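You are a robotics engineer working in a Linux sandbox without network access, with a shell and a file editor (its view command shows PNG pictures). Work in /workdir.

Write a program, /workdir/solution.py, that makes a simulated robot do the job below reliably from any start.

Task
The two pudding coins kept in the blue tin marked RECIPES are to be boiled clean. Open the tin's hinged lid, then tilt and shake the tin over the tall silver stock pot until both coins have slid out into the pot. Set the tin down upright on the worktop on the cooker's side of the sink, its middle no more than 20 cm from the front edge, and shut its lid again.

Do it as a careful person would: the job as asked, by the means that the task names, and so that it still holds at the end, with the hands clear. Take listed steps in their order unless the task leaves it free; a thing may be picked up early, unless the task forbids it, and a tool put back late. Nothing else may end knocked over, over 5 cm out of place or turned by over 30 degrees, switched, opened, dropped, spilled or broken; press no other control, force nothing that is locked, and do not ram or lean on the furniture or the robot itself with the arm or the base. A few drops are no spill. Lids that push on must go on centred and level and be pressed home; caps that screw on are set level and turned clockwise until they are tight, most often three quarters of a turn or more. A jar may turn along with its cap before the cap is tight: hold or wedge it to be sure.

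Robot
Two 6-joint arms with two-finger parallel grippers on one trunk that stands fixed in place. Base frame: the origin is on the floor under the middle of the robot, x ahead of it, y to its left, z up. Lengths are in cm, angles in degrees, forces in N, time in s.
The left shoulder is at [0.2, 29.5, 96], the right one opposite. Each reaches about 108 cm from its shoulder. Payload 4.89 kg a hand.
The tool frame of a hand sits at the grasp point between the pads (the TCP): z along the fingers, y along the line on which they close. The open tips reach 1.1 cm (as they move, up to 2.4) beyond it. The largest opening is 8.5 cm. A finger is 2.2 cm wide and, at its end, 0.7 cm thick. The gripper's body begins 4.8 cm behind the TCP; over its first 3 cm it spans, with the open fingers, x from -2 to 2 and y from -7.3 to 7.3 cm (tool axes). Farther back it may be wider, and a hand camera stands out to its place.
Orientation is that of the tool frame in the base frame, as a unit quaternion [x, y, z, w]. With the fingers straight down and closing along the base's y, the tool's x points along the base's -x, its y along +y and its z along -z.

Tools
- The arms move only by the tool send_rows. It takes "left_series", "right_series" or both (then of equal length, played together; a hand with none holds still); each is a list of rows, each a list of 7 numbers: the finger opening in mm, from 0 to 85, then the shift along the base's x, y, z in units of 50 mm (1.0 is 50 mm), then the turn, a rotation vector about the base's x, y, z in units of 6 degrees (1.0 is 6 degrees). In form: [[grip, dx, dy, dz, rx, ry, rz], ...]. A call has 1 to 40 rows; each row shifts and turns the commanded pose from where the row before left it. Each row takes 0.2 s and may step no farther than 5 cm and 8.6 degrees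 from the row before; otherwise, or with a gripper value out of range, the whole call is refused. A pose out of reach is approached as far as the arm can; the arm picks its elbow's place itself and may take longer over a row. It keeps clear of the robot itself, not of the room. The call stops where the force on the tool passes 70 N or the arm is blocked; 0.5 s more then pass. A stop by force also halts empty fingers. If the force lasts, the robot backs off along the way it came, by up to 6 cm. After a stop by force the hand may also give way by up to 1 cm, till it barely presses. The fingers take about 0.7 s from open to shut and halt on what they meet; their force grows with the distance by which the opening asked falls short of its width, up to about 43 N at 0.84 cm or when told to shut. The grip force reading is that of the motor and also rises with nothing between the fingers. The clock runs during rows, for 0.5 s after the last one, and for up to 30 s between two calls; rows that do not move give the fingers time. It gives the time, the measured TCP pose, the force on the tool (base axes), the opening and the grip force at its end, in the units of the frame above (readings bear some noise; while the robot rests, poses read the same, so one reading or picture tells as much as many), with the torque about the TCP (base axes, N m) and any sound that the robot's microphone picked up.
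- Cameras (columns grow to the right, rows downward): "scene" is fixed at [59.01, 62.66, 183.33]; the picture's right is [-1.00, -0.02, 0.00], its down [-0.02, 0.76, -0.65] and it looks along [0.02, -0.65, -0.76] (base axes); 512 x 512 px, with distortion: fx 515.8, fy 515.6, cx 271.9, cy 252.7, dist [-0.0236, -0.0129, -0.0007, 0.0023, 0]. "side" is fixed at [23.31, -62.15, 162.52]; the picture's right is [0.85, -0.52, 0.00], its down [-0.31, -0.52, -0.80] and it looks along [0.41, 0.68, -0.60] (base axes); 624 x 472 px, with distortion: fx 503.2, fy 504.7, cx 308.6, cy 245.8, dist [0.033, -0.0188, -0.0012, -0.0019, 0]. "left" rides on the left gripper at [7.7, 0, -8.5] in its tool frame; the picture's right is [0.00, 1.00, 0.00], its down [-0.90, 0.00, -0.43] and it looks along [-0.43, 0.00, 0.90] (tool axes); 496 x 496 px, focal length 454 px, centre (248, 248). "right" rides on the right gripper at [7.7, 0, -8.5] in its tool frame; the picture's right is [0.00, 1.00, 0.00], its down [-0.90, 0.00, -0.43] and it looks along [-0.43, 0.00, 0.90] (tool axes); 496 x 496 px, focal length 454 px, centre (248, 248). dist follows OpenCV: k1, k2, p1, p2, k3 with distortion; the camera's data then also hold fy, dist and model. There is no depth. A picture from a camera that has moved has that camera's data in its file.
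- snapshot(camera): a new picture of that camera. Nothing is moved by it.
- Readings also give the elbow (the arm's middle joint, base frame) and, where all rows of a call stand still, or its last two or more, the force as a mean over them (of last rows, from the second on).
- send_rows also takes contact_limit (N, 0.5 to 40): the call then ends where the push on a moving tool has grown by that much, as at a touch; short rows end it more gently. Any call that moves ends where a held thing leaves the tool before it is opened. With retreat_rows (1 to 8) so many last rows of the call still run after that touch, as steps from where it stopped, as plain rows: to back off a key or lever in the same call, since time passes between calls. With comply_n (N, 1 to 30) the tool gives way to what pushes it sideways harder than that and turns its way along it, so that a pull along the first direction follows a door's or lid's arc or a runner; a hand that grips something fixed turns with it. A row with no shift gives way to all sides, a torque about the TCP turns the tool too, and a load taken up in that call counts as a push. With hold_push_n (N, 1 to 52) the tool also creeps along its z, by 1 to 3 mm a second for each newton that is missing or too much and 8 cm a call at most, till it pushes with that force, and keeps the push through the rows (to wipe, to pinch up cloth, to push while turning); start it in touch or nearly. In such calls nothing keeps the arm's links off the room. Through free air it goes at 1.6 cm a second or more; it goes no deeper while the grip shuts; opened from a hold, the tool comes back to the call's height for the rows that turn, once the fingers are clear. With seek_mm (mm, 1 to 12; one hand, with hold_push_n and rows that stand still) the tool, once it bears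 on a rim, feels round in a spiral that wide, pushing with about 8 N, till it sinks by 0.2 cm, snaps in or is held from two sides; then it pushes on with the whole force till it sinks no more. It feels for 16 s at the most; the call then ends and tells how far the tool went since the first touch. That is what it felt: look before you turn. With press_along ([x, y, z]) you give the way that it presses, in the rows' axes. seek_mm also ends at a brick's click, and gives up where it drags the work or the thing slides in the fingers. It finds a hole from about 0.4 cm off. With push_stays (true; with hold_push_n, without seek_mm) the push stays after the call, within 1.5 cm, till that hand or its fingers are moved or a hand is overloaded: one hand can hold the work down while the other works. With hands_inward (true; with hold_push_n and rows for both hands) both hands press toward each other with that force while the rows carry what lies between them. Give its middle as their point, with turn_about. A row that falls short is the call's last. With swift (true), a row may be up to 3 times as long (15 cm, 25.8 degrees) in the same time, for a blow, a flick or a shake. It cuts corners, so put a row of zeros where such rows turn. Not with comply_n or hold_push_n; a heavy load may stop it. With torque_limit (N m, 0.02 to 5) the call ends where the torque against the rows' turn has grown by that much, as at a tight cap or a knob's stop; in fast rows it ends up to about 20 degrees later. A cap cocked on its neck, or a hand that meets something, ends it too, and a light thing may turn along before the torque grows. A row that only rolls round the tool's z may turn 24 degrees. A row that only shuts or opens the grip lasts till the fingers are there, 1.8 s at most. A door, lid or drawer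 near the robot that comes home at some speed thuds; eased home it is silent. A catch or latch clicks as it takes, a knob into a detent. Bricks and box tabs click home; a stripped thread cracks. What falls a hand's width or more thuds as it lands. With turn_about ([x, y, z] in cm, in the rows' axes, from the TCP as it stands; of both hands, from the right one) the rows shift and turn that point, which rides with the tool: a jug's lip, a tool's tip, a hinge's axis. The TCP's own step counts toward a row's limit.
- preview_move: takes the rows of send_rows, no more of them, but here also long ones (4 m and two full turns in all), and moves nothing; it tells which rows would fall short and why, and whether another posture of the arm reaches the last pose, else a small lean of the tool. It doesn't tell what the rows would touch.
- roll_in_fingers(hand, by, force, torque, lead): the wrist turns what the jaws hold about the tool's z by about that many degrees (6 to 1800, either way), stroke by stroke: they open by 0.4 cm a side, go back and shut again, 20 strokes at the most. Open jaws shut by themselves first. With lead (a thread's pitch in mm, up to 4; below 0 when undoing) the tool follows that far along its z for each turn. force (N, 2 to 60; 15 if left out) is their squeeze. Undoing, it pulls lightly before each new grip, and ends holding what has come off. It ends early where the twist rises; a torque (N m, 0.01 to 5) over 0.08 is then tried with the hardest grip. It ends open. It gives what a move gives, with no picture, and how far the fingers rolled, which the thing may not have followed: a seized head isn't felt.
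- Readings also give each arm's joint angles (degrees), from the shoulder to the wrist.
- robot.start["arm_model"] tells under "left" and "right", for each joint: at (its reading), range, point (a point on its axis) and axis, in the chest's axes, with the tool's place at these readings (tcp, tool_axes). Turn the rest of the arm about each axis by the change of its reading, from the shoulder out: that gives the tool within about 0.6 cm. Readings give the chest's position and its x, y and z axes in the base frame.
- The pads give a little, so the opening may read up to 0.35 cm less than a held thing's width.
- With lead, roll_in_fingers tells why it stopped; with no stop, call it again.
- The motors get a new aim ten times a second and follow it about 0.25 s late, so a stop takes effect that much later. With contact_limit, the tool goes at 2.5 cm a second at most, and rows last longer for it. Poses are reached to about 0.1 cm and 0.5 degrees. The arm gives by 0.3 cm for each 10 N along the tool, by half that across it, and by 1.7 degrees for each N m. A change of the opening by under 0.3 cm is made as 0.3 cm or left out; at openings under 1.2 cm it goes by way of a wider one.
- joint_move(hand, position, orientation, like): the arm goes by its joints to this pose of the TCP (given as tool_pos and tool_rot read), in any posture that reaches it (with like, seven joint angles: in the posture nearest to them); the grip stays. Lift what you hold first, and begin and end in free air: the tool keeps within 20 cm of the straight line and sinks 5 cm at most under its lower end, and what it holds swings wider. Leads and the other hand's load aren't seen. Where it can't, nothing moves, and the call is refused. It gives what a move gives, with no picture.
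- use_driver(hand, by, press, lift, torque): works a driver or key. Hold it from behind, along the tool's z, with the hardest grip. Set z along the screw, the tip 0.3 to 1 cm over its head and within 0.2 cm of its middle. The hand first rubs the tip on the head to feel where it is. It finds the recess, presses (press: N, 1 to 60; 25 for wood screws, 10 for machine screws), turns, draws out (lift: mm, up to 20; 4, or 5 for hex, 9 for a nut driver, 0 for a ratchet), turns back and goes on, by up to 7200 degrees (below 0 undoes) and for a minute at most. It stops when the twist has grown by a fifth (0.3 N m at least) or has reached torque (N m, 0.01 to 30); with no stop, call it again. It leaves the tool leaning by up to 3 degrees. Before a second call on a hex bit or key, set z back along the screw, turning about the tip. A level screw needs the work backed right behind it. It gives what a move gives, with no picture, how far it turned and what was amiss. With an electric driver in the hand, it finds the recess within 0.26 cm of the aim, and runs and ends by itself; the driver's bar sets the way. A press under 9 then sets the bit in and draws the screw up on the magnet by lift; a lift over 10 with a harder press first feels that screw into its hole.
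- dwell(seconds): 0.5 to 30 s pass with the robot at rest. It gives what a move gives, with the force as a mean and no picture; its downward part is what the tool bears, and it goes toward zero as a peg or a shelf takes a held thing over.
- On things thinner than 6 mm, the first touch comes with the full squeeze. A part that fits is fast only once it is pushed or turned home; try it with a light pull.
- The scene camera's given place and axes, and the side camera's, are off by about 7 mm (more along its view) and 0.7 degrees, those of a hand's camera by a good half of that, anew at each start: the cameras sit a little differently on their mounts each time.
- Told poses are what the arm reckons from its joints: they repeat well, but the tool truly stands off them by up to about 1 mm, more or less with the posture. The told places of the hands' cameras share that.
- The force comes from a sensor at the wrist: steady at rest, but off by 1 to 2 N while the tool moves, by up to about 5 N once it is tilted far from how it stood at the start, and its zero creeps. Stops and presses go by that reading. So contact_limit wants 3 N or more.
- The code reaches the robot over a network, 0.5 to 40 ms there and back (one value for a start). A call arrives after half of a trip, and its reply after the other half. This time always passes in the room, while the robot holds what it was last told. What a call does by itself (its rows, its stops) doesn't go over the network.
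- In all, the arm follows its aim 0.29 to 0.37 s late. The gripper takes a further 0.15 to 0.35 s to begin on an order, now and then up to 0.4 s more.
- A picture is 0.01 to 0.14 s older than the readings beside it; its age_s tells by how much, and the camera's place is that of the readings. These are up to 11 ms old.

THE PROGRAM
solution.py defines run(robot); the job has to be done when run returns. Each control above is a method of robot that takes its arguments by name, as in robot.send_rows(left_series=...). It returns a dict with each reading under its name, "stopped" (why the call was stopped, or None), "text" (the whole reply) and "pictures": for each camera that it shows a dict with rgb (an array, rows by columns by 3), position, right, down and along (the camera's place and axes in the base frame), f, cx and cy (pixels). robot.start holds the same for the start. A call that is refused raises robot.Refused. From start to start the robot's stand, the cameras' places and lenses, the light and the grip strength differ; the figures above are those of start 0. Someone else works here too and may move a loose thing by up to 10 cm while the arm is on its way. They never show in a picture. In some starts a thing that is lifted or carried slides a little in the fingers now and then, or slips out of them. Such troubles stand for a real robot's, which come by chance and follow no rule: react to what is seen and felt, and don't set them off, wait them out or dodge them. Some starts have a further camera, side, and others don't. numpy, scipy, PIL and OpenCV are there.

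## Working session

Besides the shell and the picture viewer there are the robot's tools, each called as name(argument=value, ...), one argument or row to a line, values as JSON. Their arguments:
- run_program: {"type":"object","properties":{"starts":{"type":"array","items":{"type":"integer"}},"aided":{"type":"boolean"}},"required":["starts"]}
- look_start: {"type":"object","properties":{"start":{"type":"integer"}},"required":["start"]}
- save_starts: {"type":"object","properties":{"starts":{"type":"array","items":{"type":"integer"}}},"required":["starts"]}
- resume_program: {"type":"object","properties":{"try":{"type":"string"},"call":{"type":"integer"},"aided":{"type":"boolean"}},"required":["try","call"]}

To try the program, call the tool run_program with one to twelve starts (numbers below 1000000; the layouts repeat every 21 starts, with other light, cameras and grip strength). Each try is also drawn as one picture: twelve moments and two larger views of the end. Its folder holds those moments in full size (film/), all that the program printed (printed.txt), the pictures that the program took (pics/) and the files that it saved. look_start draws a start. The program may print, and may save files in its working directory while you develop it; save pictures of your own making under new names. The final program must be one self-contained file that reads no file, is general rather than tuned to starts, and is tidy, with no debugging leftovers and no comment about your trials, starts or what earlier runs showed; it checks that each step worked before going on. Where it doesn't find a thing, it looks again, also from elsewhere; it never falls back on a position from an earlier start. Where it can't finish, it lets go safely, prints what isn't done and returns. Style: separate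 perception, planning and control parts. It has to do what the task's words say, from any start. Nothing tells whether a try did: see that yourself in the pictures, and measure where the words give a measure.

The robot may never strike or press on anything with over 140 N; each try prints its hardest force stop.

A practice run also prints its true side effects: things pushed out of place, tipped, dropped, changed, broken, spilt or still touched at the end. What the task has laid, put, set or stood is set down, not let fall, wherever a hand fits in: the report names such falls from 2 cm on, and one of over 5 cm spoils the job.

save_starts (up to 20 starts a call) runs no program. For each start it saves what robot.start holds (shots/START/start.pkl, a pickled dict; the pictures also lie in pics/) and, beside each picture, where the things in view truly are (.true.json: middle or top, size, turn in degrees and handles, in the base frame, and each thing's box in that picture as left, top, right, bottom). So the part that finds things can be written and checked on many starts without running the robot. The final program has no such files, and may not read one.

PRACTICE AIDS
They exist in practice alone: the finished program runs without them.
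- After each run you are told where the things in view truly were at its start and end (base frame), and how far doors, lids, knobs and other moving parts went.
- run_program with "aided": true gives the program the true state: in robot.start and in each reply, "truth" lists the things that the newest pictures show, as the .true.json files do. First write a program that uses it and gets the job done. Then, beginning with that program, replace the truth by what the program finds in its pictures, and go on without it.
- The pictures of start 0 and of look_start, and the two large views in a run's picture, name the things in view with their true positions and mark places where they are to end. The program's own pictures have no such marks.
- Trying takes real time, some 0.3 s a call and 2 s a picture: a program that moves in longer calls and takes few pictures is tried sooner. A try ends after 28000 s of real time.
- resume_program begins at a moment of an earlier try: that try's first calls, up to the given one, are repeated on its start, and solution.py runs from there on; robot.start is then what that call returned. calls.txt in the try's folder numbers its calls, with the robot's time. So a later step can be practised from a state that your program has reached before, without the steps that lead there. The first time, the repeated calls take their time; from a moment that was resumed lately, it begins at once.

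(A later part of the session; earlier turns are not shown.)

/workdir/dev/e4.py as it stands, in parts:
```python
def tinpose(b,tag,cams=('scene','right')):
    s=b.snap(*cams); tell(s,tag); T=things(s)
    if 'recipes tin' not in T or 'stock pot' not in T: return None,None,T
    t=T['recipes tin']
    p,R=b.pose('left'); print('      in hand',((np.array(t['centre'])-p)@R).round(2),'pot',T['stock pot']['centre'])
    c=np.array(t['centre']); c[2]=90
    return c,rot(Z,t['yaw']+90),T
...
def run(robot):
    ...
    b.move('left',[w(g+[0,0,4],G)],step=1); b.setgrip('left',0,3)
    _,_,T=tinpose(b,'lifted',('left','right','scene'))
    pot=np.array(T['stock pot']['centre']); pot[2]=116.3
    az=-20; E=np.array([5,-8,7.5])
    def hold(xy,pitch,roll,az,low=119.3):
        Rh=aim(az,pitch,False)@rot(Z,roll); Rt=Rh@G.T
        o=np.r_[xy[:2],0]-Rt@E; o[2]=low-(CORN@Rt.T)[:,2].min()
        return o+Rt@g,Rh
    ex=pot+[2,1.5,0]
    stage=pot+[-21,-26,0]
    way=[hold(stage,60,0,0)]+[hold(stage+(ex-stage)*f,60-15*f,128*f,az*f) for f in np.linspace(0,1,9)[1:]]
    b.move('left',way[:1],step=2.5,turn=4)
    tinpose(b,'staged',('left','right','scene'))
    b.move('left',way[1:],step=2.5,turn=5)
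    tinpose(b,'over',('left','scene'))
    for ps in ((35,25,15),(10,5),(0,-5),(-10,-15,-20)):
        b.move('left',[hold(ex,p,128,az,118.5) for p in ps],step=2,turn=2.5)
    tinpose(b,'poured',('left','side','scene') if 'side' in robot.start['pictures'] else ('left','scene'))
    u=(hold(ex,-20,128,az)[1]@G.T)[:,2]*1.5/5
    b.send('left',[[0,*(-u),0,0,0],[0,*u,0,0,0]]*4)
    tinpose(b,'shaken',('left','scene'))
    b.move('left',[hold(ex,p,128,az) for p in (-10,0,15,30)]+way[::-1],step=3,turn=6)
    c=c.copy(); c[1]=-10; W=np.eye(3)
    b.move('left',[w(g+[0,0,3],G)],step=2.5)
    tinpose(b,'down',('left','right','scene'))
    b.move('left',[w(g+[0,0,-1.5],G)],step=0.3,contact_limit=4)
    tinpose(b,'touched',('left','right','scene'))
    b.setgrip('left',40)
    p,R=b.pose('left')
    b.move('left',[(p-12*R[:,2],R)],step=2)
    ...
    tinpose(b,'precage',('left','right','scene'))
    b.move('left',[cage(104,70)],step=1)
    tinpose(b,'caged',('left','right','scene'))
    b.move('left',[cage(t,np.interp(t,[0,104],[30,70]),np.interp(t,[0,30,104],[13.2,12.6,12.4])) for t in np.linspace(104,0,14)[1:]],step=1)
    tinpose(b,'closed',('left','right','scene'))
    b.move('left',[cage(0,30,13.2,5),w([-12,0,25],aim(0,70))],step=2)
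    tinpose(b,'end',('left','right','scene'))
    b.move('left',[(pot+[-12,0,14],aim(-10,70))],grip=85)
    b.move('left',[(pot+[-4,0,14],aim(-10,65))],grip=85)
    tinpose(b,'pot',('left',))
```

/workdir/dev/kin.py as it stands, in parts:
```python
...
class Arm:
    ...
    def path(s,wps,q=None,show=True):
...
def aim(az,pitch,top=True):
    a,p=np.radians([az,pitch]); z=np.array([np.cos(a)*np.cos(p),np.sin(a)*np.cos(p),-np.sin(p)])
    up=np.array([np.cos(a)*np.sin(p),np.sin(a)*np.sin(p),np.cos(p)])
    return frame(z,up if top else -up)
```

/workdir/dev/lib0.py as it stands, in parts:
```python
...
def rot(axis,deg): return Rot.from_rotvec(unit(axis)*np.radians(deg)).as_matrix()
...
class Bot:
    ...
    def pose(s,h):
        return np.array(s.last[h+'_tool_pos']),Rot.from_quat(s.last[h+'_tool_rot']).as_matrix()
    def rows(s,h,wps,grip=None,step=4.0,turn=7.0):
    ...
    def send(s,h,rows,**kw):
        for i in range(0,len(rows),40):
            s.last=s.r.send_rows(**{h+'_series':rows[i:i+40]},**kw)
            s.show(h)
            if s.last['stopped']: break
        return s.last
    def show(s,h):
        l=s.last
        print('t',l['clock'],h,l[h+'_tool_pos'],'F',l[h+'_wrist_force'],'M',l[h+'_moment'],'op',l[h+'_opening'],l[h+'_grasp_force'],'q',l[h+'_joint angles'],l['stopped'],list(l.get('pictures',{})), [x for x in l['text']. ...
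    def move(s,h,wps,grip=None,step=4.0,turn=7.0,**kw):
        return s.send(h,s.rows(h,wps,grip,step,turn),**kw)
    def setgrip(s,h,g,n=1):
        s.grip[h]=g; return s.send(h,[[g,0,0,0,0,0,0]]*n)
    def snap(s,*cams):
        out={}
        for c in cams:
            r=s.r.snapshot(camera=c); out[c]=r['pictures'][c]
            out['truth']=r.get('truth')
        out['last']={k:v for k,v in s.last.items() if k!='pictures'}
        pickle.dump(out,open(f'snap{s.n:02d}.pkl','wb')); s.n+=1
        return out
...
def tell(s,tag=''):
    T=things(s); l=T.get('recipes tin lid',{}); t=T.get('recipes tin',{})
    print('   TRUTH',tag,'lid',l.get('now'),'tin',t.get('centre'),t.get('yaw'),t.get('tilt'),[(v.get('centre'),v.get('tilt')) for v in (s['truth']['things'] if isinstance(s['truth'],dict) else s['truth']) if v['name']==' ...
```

```bash
cd /workdir; cut -c1-200 runs/006_start0/printed.txt | sed -n '12,52p' | sed 's/ M \[[^]]*\]//; s/None \[\] \[\]//'
```

```text
t 25.8 left [54.94, -6.66, 104.8] F [-0.3, -1.0, 0.4] op 4.01 0.1 q [41.4, 19.1, 0.0, 95.5, 142.7, 112.5, 35.6] 
   TRUTH pregrasp lid 105.0 tin [61.0, -15.0, 93.7] -90.0 0 [([61.0, -17.0, 90.5], 0), ([61.0, -13.0, 90.5], 0)]
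      in hand [ 1.47 -8.34 12.56] pot [86.0, 17.8, 104.7]
t 28.1 left [61.84, -6.62, 94.99] F [-0.9, -1.2, 1.3] op 4.01 0.0 q [37.1, 31.1, 0.0, 93.9, 154.1, 110.1, 31.7] 
t 29.6 left [61.85, -6.61, 94.98] F [-0.4, -1.2, 1.6] op 0.29 38.6 q [37.1, 31.1, 0.0, 93.9, 154.1, 110.1, 31.8] 
t 30.7 left [61.85, -6.61, 94.98] F [-0.8, -1.0, 1.9] op 0.29 38.5 q [37.1, 31.1, 0.0, 93.9, 154.1, 110.1, 31.8] 
   TRUTH gripped lid 105.0 tin [61.0, -15.0, 93.7] -90.0 0 [([61.0, -13.0, 90.5], 0)]
      in hand [ 1.43 -8.39  0.58] pot [86.0, 17.8, 104.7]
t 32.5 left [61.76, -6.59, 99.0] F [-1.3, -1.0, -1.9] op 0.29 39.0 q [37.3, 28.2, 0.0, 91.5, 148.4, 110.6, 32.2] 
t 33.7 left [61.79, -6.57, 99.02] F [-1.2, -1.2, -2.2] op 0.31 38.4 q [37.3, 28.2, 0.0, 91.5, 148.4, 110.6, 32.2] 
   TRUTH lifted lid 105.0 tin [61.0, -15.0, 97.7] -90.0 1 [([61.0, -12.9, 94.5], 1)]
      in hand [ 1.42 -8.43  0.57] pot [86.0, 17.8, 104.7]
t 36.9 left [60.6, 8.18, 124.71] F [-0.2, -1.3, -2.3] op 0.29 38.3 q [24.2, 6.2, 0.0, 79.8, 114.0, 101.7, 20.9] 
   TRUTH staged lid 105.0 tin [59.6, -0.2, 123.5] -90.0 5 []
      in hand [ 1.41 -8.39  0.58] pot [86.0, 17.8, 104.7]
t 42.2 left [89.67, 14.73, 134.08] F [-1.0, -0.8, -2.4] op 0.29 38.0 q [8.9, 51.1, 0.0, 1.1, 90.7, 88.8, -71.2] 
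   TRUTH over lid 105.0 tin [83.3, 14.2, 128.4] -166.0 40 []
      in hand [ 1.28 -8.43  0.6 ] pot [86.0, 17.8, 104.7]
t 50.2 left [89.43, 12.22, 138.39] F [-2.3, -0.8, -3.7] op 0.31 38.9 q [7.7, 31.2, 0.0, 54.7, 160.4, 78.4, -131.1] 
t 52.0 left [86.81, 13.1, 140.3] F [-2.9, -0.5, -4.5] op 0.31 38.1 q [7.0, 28.4, 0.0, 63.2, 176.9, 77.1, -129.2] 
t 53.7 left [84.29, 14.03, 141.36] F [-3.5, 0.1, -3.8] op 0.31 38.3 q [6.4, 27.2, 0.0, 69.4, 191.6, 76.6, -126.9] None [] ['heard: thud, thud']
t 55.9 left [80.42, 15.4, 141.9] F [-4.3, -0.1, -5.1] op 0.31 38.7 q [5.7, 28.1, 0.0, 75.4, 214.0, 76.4, -122.9] 
   TRUTH poured lid 105.0 tin [85.0, 20.1, 136.5] 46.0 127 [([89.8, 11.6, 93.6], 180)]
      in hand [ 1.05 -8.41  0.68] pot [86.0, 17.8, 104.7]
t 58.3 left [80.45, 15.35, 141.93] F [-4.1, 0.6, -5.0] op 0.29 38.7 q [5.7, 28.2, 0.0, 75.3, 214.1, 76.5, -122.9] 
   TRUTH shaken lid 105.0 tin [84.6, 19.6, 136.1] 46.0 128 [([89.8, 11.6, 93.6], 180)]
      in hand [ 0.41 -8.31  0.3 ] pot [86.0, 17.8, 104.7]
t 61.5 left [94.74, 10.11, 134.47] F [-1.3, -1.0, -2.7] op 0.29 38.2 q [9.5, 55.0, 0.0, 2.3, 108.8, 81.8, -134.7] 
t 62.9 left [87.07, 6.06, 132.15] F [-1.3, -1.1, -2.9] op 0.29 38.3 q [16.6, 35.2, 0.0, 42.3, 129.5, 95.1, -113.6] 
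t 66.1 left [70.17, 0.67, 113.99] F [42.3, -27.8, -4.8] op 0.55 40.8 q [33.4, 25.9, 0.0, 82.9, 151.6, 125.9, -28.4] stopped in row 13 (left hand): the force on the tool passed its
   TRUTH down lid 55.4 tin [69.2, -6.6, 105.0] -104.0 49 []
      in hand [ -1.68 -11.01   3.25] pot [68.8, -10.3, 106.1]
t 67.7 left [70.55, 0.2, 112.49] F [-2.7, -0.3, -2.4] op 0.31 38.2 q [36.2, 31.2, 0.0, 81.5, 157.1, 137.3, -20.4] stopped in row 1 (left hand): the force on the tool changed by 
   TRUTH touched lid 53.8 tin [68.6, -4.9, 105.9] -106.0 49 []
      in hand [ 0.66 -8.53  0.01] pot [68.1, -8.7, 106.3]
t 69.3 left [70.54, 0.07, 112.48] F [-4.2, -0.4, -0.2] op 4.01 1.1 q [36.2, 31.2, 0.0, 81.7, 157.8, 137.2, -20.7] None [] ['hardest press of base, trunk or arm so far: 359 N', 
t 71.2 left [60.73, -3.62, 118.37] F [-3.4, -0.4, -0.5] op 4.01 0.0 q [44.6, 23.0, 0.0, 83.6, 143.9, 142.8, -10.5] None [] ['heard: thud', 'hardest press of base, trunk or arm s
t 76.4 left [52.96, -10.01, 114.86] F [-1.5, 0.1, -0.4] op 4.01 0.2 q [41.6, 20.0, 0.0, 71.5, 107.1, 103.6, -140.7] None [] ['hardest press of base, trunk or arm so far: 359 N', 
   TRUTH released lid -0.0 tin [67.4, -10.3, 98.4] -93.0 27 []
      in hand [ 7.76  0.27 20.47] pot [63.4, -13.3, 104.7]
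t 79.8 left [73.89, -10.65, 115.53] F [-5.6, 0.1, 2.3] op 3.55 2.6 q [31.3, 45.8, 0.0, 30.1, 93.9, 98.9, -62.9] None [] ['hardest press of base, trunk or arm so far: 359 N', 'stop
```

```bash
cd /workdir/dev; cat > t2.py <<'E'
from kin import *
st=pickle.load(open('../shots/0/start.pkl','rb')); A=Arm(st,'left')
CORN=np.array([[x,y,z] for x in(-5.5,5.5) for y in(-8.5,8.5) for z in(0,7.5)]+[[8.8,y,18.9] for y in(-8.7,8.7)]+[[9.2,y,20.4] for y in(-2,2)])
G=aim(0,55,False); g=np.array([0.8,8.4,5.0]); E=np.array([5,-8,7.5])
def hold(xy,pitch,roll,az,low=119.3):
    Rh=aim(az,pitch,False)@rot(Z,roll); Rt=Rh@G.T
    o=np.r_[xy[:2],0]-Rt@E; o[2]=low-(CORN@Rt.T)[:,2].min()
    return o+Rt@g,Rh,'g',(-Rt[2]).round(2),'tilt',round(np.degrees(np.arccos(Rt[2,2]))),'xmax',round((CORN@Rt.T+o)[:,0].max()-cx-25),'ez',round((o+Rt@E)[2])
np.set_printoptions(linewidth=200,suppress=True)
for cx in (61,51):
    c=np.array([cx,-15,90.]); pot=np.array([cx+25,17.8,116.3]); print(cx)
    ex=pot+[1.5,1.5,0]; stage=pot+[-21,-26,0]; az=-25
    A.path([(c+g,G),hold(stage,60,0,0)]+[hold(stage+(ex-stage)*f,60-32*f,128*f,az*f) for f in (.25,.5,.75,1)]+[hold(ex,p,128,az,118.5) for p in (15,0,-20)]+[(pot+[-12,0,14],aim(-10,70)),(pot+[-4,0,10],aim(-5,60))])
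E
python3 t2.py | sed 's/elbow[^w]*//; s/array//; s/w2.*q5/q5/'
```

```text
61
() q [ 37.  31.  94. 154. 110.  32.] e0.0 w1 [ 49.   9. 110.] q5 91.0 110.0 
('g', ([ 0.09, -0.  , -1.  ]), 'tilt', 5, 'xmax', -16, 'ez', 127) q [ 24.   6.  80. 114. 102.  21.] e0.0 w1 [ 46.  23. 141.] q5 102.0 110.0 
('g', ([ 0.02, -0.33, -0.94]), 'tilt', 19, 'xmax', -5, 'ez', 127) q [ 12.  17.  64. 119.  94. -27.] e0.0 w1 [ 56.  30. 143.] q5 94.0 101.0 
('g', ([ 0.14, -0.65, -0.75]), 'tilt', 41, 'xmax', 6, 'ez', 125) q [  9.  32.  40. 118.  87. -67.] e0.0 w1 [ 65.  32. 144.] q5 87.0 93.0 
('g', ([ 0.41, -0.8 , -0.43]), 'tilt', 64, 'xmax', 11, 'ez', 123) q [   8.   41.   26.  121.   82. -102.] e0.0 w1 [ 69.  32. 143.] q5 82.0 87.0 
('g', ([ 0.71, -0.7 , -0.07]), 'tilt', 86, 'xmax', 11, 'ez', 122) q [   8.   36.   41.  139.   75. -136.] e0.0 w1 [ 69.  33. 139.] q5 75.0 81.0 
('g', ([ 0.64, -0.76,  0.13]), 'tilt', 97, 'xmax', 9, 'ez', 123) q [   6.   30.   57.  161.   72. -133.] e0.0 w1 [ 66.  35. 135.] q5 72.0 74.0 
('g', ([ 0.5 , -0.79,  0.35]), 'tilt', 111, 'xmax', 9, 'ez', 125) q [   5.   26.   68.  185.   70. -128.] e0.0 w1 [ 64.  37. 131.] q5 70.0 72.0 
('g', ([ 0.28, -0.74,  0.61]), 'tilt', 128, 'xmax', 8, 'ez', 127) q [   3.   27.   77.  215.   70. -120.] e0.0 w1 [ 63.  38. 124.] q5 69.0 70.0 
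() q [   9.   23.   45.   88.   90. -181.] e0.0 w1 [ 59.  33. 150.] q5 60.0 90.0 LIM
() q [   9.   28.   50.  107.   92. -177.] e0.0 w1 [ 63.  33. 142.] q5 90.0 92.0 LIM
51
() q [ 43.  24. 105. 156. 113.  38.] e0.0 w1 [ 40.   9. 110.] q5 91.0 113.0 
('g', ([ 0.09, -0.  , -1.  ]), 'tilt', 5, 'xmax', -16, 'ez', 127) q [ 30.  -4.  90. 113. 104.  26.] e0.0 w1 [ 37.  24. 141.] q5 104.0 112.0 
('g', ([ 0.02, -0.33, -0.94]), 'tilt', 19, 'xmax', -5, 'ez', 127) q [ 15.   4.  80. 122.  95. -25.] e0.0 w1 [ 47.  31. 143.] q5 95.0 104.0 
('g', ([ 0.14, -0.65, -0.75]), 'tilt', 41, 'xmax', 6, 'ez', 125) q [ 10.  16.  63. 125.  88. -66.] e0.0 w1 [ 55.  33. 144.] q5 88.0 95.0 
('g', ([ 0.41, -0.8 , -0.43]), 'tilt', 64, 'xmax', 11, 'ez', 123) q [  10.   22.   56.  132.   83. -101.] e0.0 w1 [ 60.  32. 143.] q5 83.0 88.0 
('g', ([ 0.71, -0.7 , -0.07]), 'tilt', 86, 'xmax', 11, 'ez', 122) q [   9.   20.   66.  147.   76. -136.] e0.0 w1 [ 59.  33. 139.] q5 76.0 82.0 
('g', ([ 0.64, -0.76,  0.13]), 'tilt', 97, 'xmax', 9, 'ez', 123) q [   7.   16.   77.  167.   73. -133.] e0.0 w1 [ 56.  35. 135.] q5 73.0 76.0 
('g', ([ 0.5 , -0.79,  0.35]), 'tilt', 111, 'xmax', 9, 'ez', 125) q [   6.   13.   87.  190.   71. -128.] e0.0 w1 [ 54.  37. 131.] q5 71.0 73.0 
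('g', ([ 0.28, -0.74,  0.61]), 'tilt', 128, 'xmax', 8, 'ez', 127) q [   4.   14.   95.  220.   70. -120.] e0.0 w1 [ 53.  38. 124.] q5 70.0 70.0 
() q [  10.    9.   64.   93.   90. -180.] e0.0 w1 [ 49.  33. 150.] q5 60.0 90.0 LIM
() q [  10.   13.   70.  113.   93. -176.] e0.0 w1 [ 54.  33. 142.] q5 90.0 93.0 LIM
```

```bash
cd /workdir; python3 - <<'E'
s=open('dev/e4.py').read()
s=s.replace("ex=pot+[2,1.5,0]","ex=pot+[1.5,1.5,0]").replace("az=-20;","az=-25;")
s=s.replace("way=[hold(stage,60,0,0)]+[hold(stage+(ex-stage)*f,60-15*f,128*f,az*f) for f in np.linspace(0,1,9)[1:]]",
"""a0,a1=hold(stage,60,0,0)[0],hold(ex,28,128,az)[0]; way=[]
    for f in np.linspace(0,1,9):
        p,Rh=hold(ex,np.interp(f,[0,.25,.5,.75,1],[60,53,40,30,28]),128*f,az*f); p[:2]=(a0+(a1-a0)*f)[:2]; way.append((p,Rh))""")
s=s.replace("((35,25,15),(10,5),(0,-5),(-10,-15,-20))","((20,15,10,5,0,-5,-10,-15,-20),)").replace("(-10,0,15,30)","(-10,0,15)")
s=s.replace("aim(-10,70)","aim(12,70)").replace("(pot+[-4,0,14],aim(-10,65))","(pot+[-4,0,10],aim(12,62))")
s=s.replace("def tinpose(b,tag,cams=('scene','right')):\n","def tinpose(b,tag,cams=('scene','right')):\n")
open('dev/e4.py','w').write(s)
s=open('dev/lib0.py').read()
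s=s.replace("        return s.send(h,s.rows(h,wps,grip,step,turn),**kw)","""        r=s.send(h,s.rows(h,wps,grip,step,turn),**kw)
        if not kw and (r['stopped'] or np.linalg.norm(s.pose(h)[0]-wps[-1][0])>1.0):
            print(r['text']); s.snap('left','right','scene'); s.setgrip(h,s.grip[h],4); tell(s.snap('left','right','scene'),'abort'); raise SystemExit('short')
        return r""")
s=s.replace("print('t',l['clock'],h,l[h+'_tool_pos'],'F',l[h+'_wrist_force'],'M',l[h+'_moment'],'op',l[h+'_opening'],l[h+'_grasp_force'],'q',l[h+'_joint angles'],l['stopped'],list(l.get('pictures',{})),","print('t',l['clock'],h[0],l[h+'_tool_pos'],'F',l[h+'_wrist_force'],'op',l[h+'_opening'],l[h+'_grasp_force'],l['stopped'],")
open('dev/lib0.py','w').write(s)
E
cat >> dev/e4.py <<'E'
_run=run
def run(robot):
    try: _run(robot)
    except SystemExit as e: print('ABORT',e)
E
cat dev/lib0.py dev/e4.py > solution.py
```

```text
(no output)
```

run_program(
  starts=[0],
  aided=true,
)

```text
start 0: the program ran to its end; ended at 97 s after 77 calls; force stops 0; side effects: none; picture: runs/007_start0/film.png
truly, at the start (base frame, cm): recipes tin lid middle [60.8, -15.0, 97.8], turned to -0.0 degrees (shut 0.0, open 105.0); recipes tin middle [61.0, -15.0, 93.7], turned -90.0 degrees; stock pot middle [86.0, 17.8, 104.7], turned -46.0 degrees; sink bench top [61.0, -7.0, 90.0], turned -90.0 degrees
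truly, at the end (base frame, cm): recipes tin lid middle [61.3, -10.0, 97.8], turned to -0.0 degrees (shut 0.0, open 105.0); recipes tin middle [61.5, -10.0, 93.7], turned -90.0 degrees; stock pot middle [86.0, 17.8, 104.7], turned -46.0 degrees; coin middle [76.0, 17.9, 93.6], turned 156.0 degrees; coin middle [81.5, 19.6, 93.6], turned -20.0 degrees; sink bench top [61.0, -7.0, 90.0], turned -90.0 degrees; back right ring dial middle [94.5, 42.8, 105.8], turned to 0.0 degrees (shut 0.0, open 210.0); dinner plate middle [84.5, 15.2, 91.9], turned -90.0 degrees; dinner plate middle [84.5, 15.2, 91.2], turned -90.0 degrees; steel pan middle [84.5, -11.3, 95.6], turned -90.0 degrees
truly, parts that move: recipes tin lid turns from 0 (shut) to 105 (open) degrees: -0 at the start, -0 to 105 on the way, -0 at the end; back right ring dial turns from 0 (shut) to 210 (open) degrees: 0 at the start, 0 to 0 on the way, 0 at the end
tin [84.4, 20.1, 136.3] 42.0 127 []
      in hand [ 0.71 -8.33  0.68] pot [86.0, 17.8, 104.7]
t 52.1 l [79.62, 16.04, 141.86] F [-4.5, 0.1, -4.9] op 0.29 38.6 None []
   TRUTH shaken lid 105.0 tin [84.5, 20.1, 136.3] 42.0 128 []
      in hand [ 0.72 -8.38  0.67] pot [86.0, 17.8, 104.7]
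t 60.9 l [60.52, 8.07, 124.69] F [-0.7, -0.9, -1.5] op 0.31 38.1 None []
t 63.9 l [61.82, -1.57, 98.14] F [-1.4, -0.8, -1.8] op 0.31 38.5 None []
   TRUTH down lid 105.0 tin [61.5, -10.0, 97.0] -90.0 1 []
      in hand [ 0.94 -8.42  0.81] pot [86.0, 17.8, 104.7]
t 67.3 l [61.91, -1.6, 94.95] F [-0.3, -1.1, -0.1] op 0.29 38.2 stopped in row 14 (left hand): the force on the tool changed by as much as was asked; the commanded pose now lies on the row's line, as far along as the tool got ["stopped in row 14 (left hand): the force on the tool changed by as much as was asked; the commanded pose now lies on the row's line, as far along as the tool got"]
   TRUTH touched lid 105.0 tin [61.6, -10.0, 93.8] -90.0 1 []
      in hand [ 0.95 -8.39  0.8 ] pot [86.0, 17.8, 104.7]
t 68.9 l [61.84, -1.61, 94.95] F [-0.4, -0.7, 0.3] op 4.01 0.0 None []
t 70.8 l [55.03, -1.55, 104.74] F [-0.3, -0.4, 0.4] op 4.01 0.0 None []
t 76.6 l [52.98, -10.08, 114.99] F [0.2, -0.3, 0.7] op 4.01 0.0 None []
   TRUTH released lid 105.0 tin [61.5, -10.0, 93.7] -90.0 0 []
      in hand [ 0.71 -0.04 22.92] pot [86.0, 17.8, 104.7]
t 80.0 l [68.15, -9.92, 115.44] F [-0.4, -0.3, 0.2] op 3.48 0.1 None []
   TRUTH precage lid 105.0 tin [61.5, -10.0, 93.7] -90.0 0 []
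      in hand [  0.02 -13.69  18.15] pot [86.0, 17.8, 104.7]
t 82.2 l [70.21, -9.99, 109.69] F [-0.7, -1.1, 0.9] op 3.48 0.1 None []
   TRUTH caged lid 105.0 tin [61.5, -10.0, 93.7] -90.0 0 []
      in hand [  0.05 -13.69  12.  ] pot [86.0, 17.8, 104.7]
t 88.2 l [53.96, -10.0, 97.68] F [-1.8, -0.7, 0.3] op 3.48 0.2 None ['heard: thud']
   TRUTH closed lid -0.0 tin [61.5, -10.0, 93.7] -90.0 0 []
      in hand [-0.    0.34  8.52] pot [86.0, 17.8, 104.7]
t 92.4 l [49.52, -9.98, 115.06] F [-0.3, -1.1, 0.8] op 3.48 0.1 None []
   TRUTH end lid -0.0 tin [61.5, -10.0, 93.7] -90.0 0 []
      in hand [3.890e+00 2.000e-02 2.418e+01] pot [86.0, 17.8, 104.7]
t 95.3 l [73.98, 17.86, 130.32] F [-0.1, -1.1, 1.2] op 8.52 0.1 None []
t 96.6 l [82.06, 17.75, 126.3] F [-0.8, -0.2, 0.9] op 8.52 0.0 None []
   TRUTH pot lid -0.0 tin [61.5, -10.0, 93.7] -90.0 0 [([76.0, 17.9, 93.6], 180), ([81.5, 19.6, 93.6], 180)]
      in hand [-38.15  22.92  16.58] pot [86.0, 17.8, 104.7]
```

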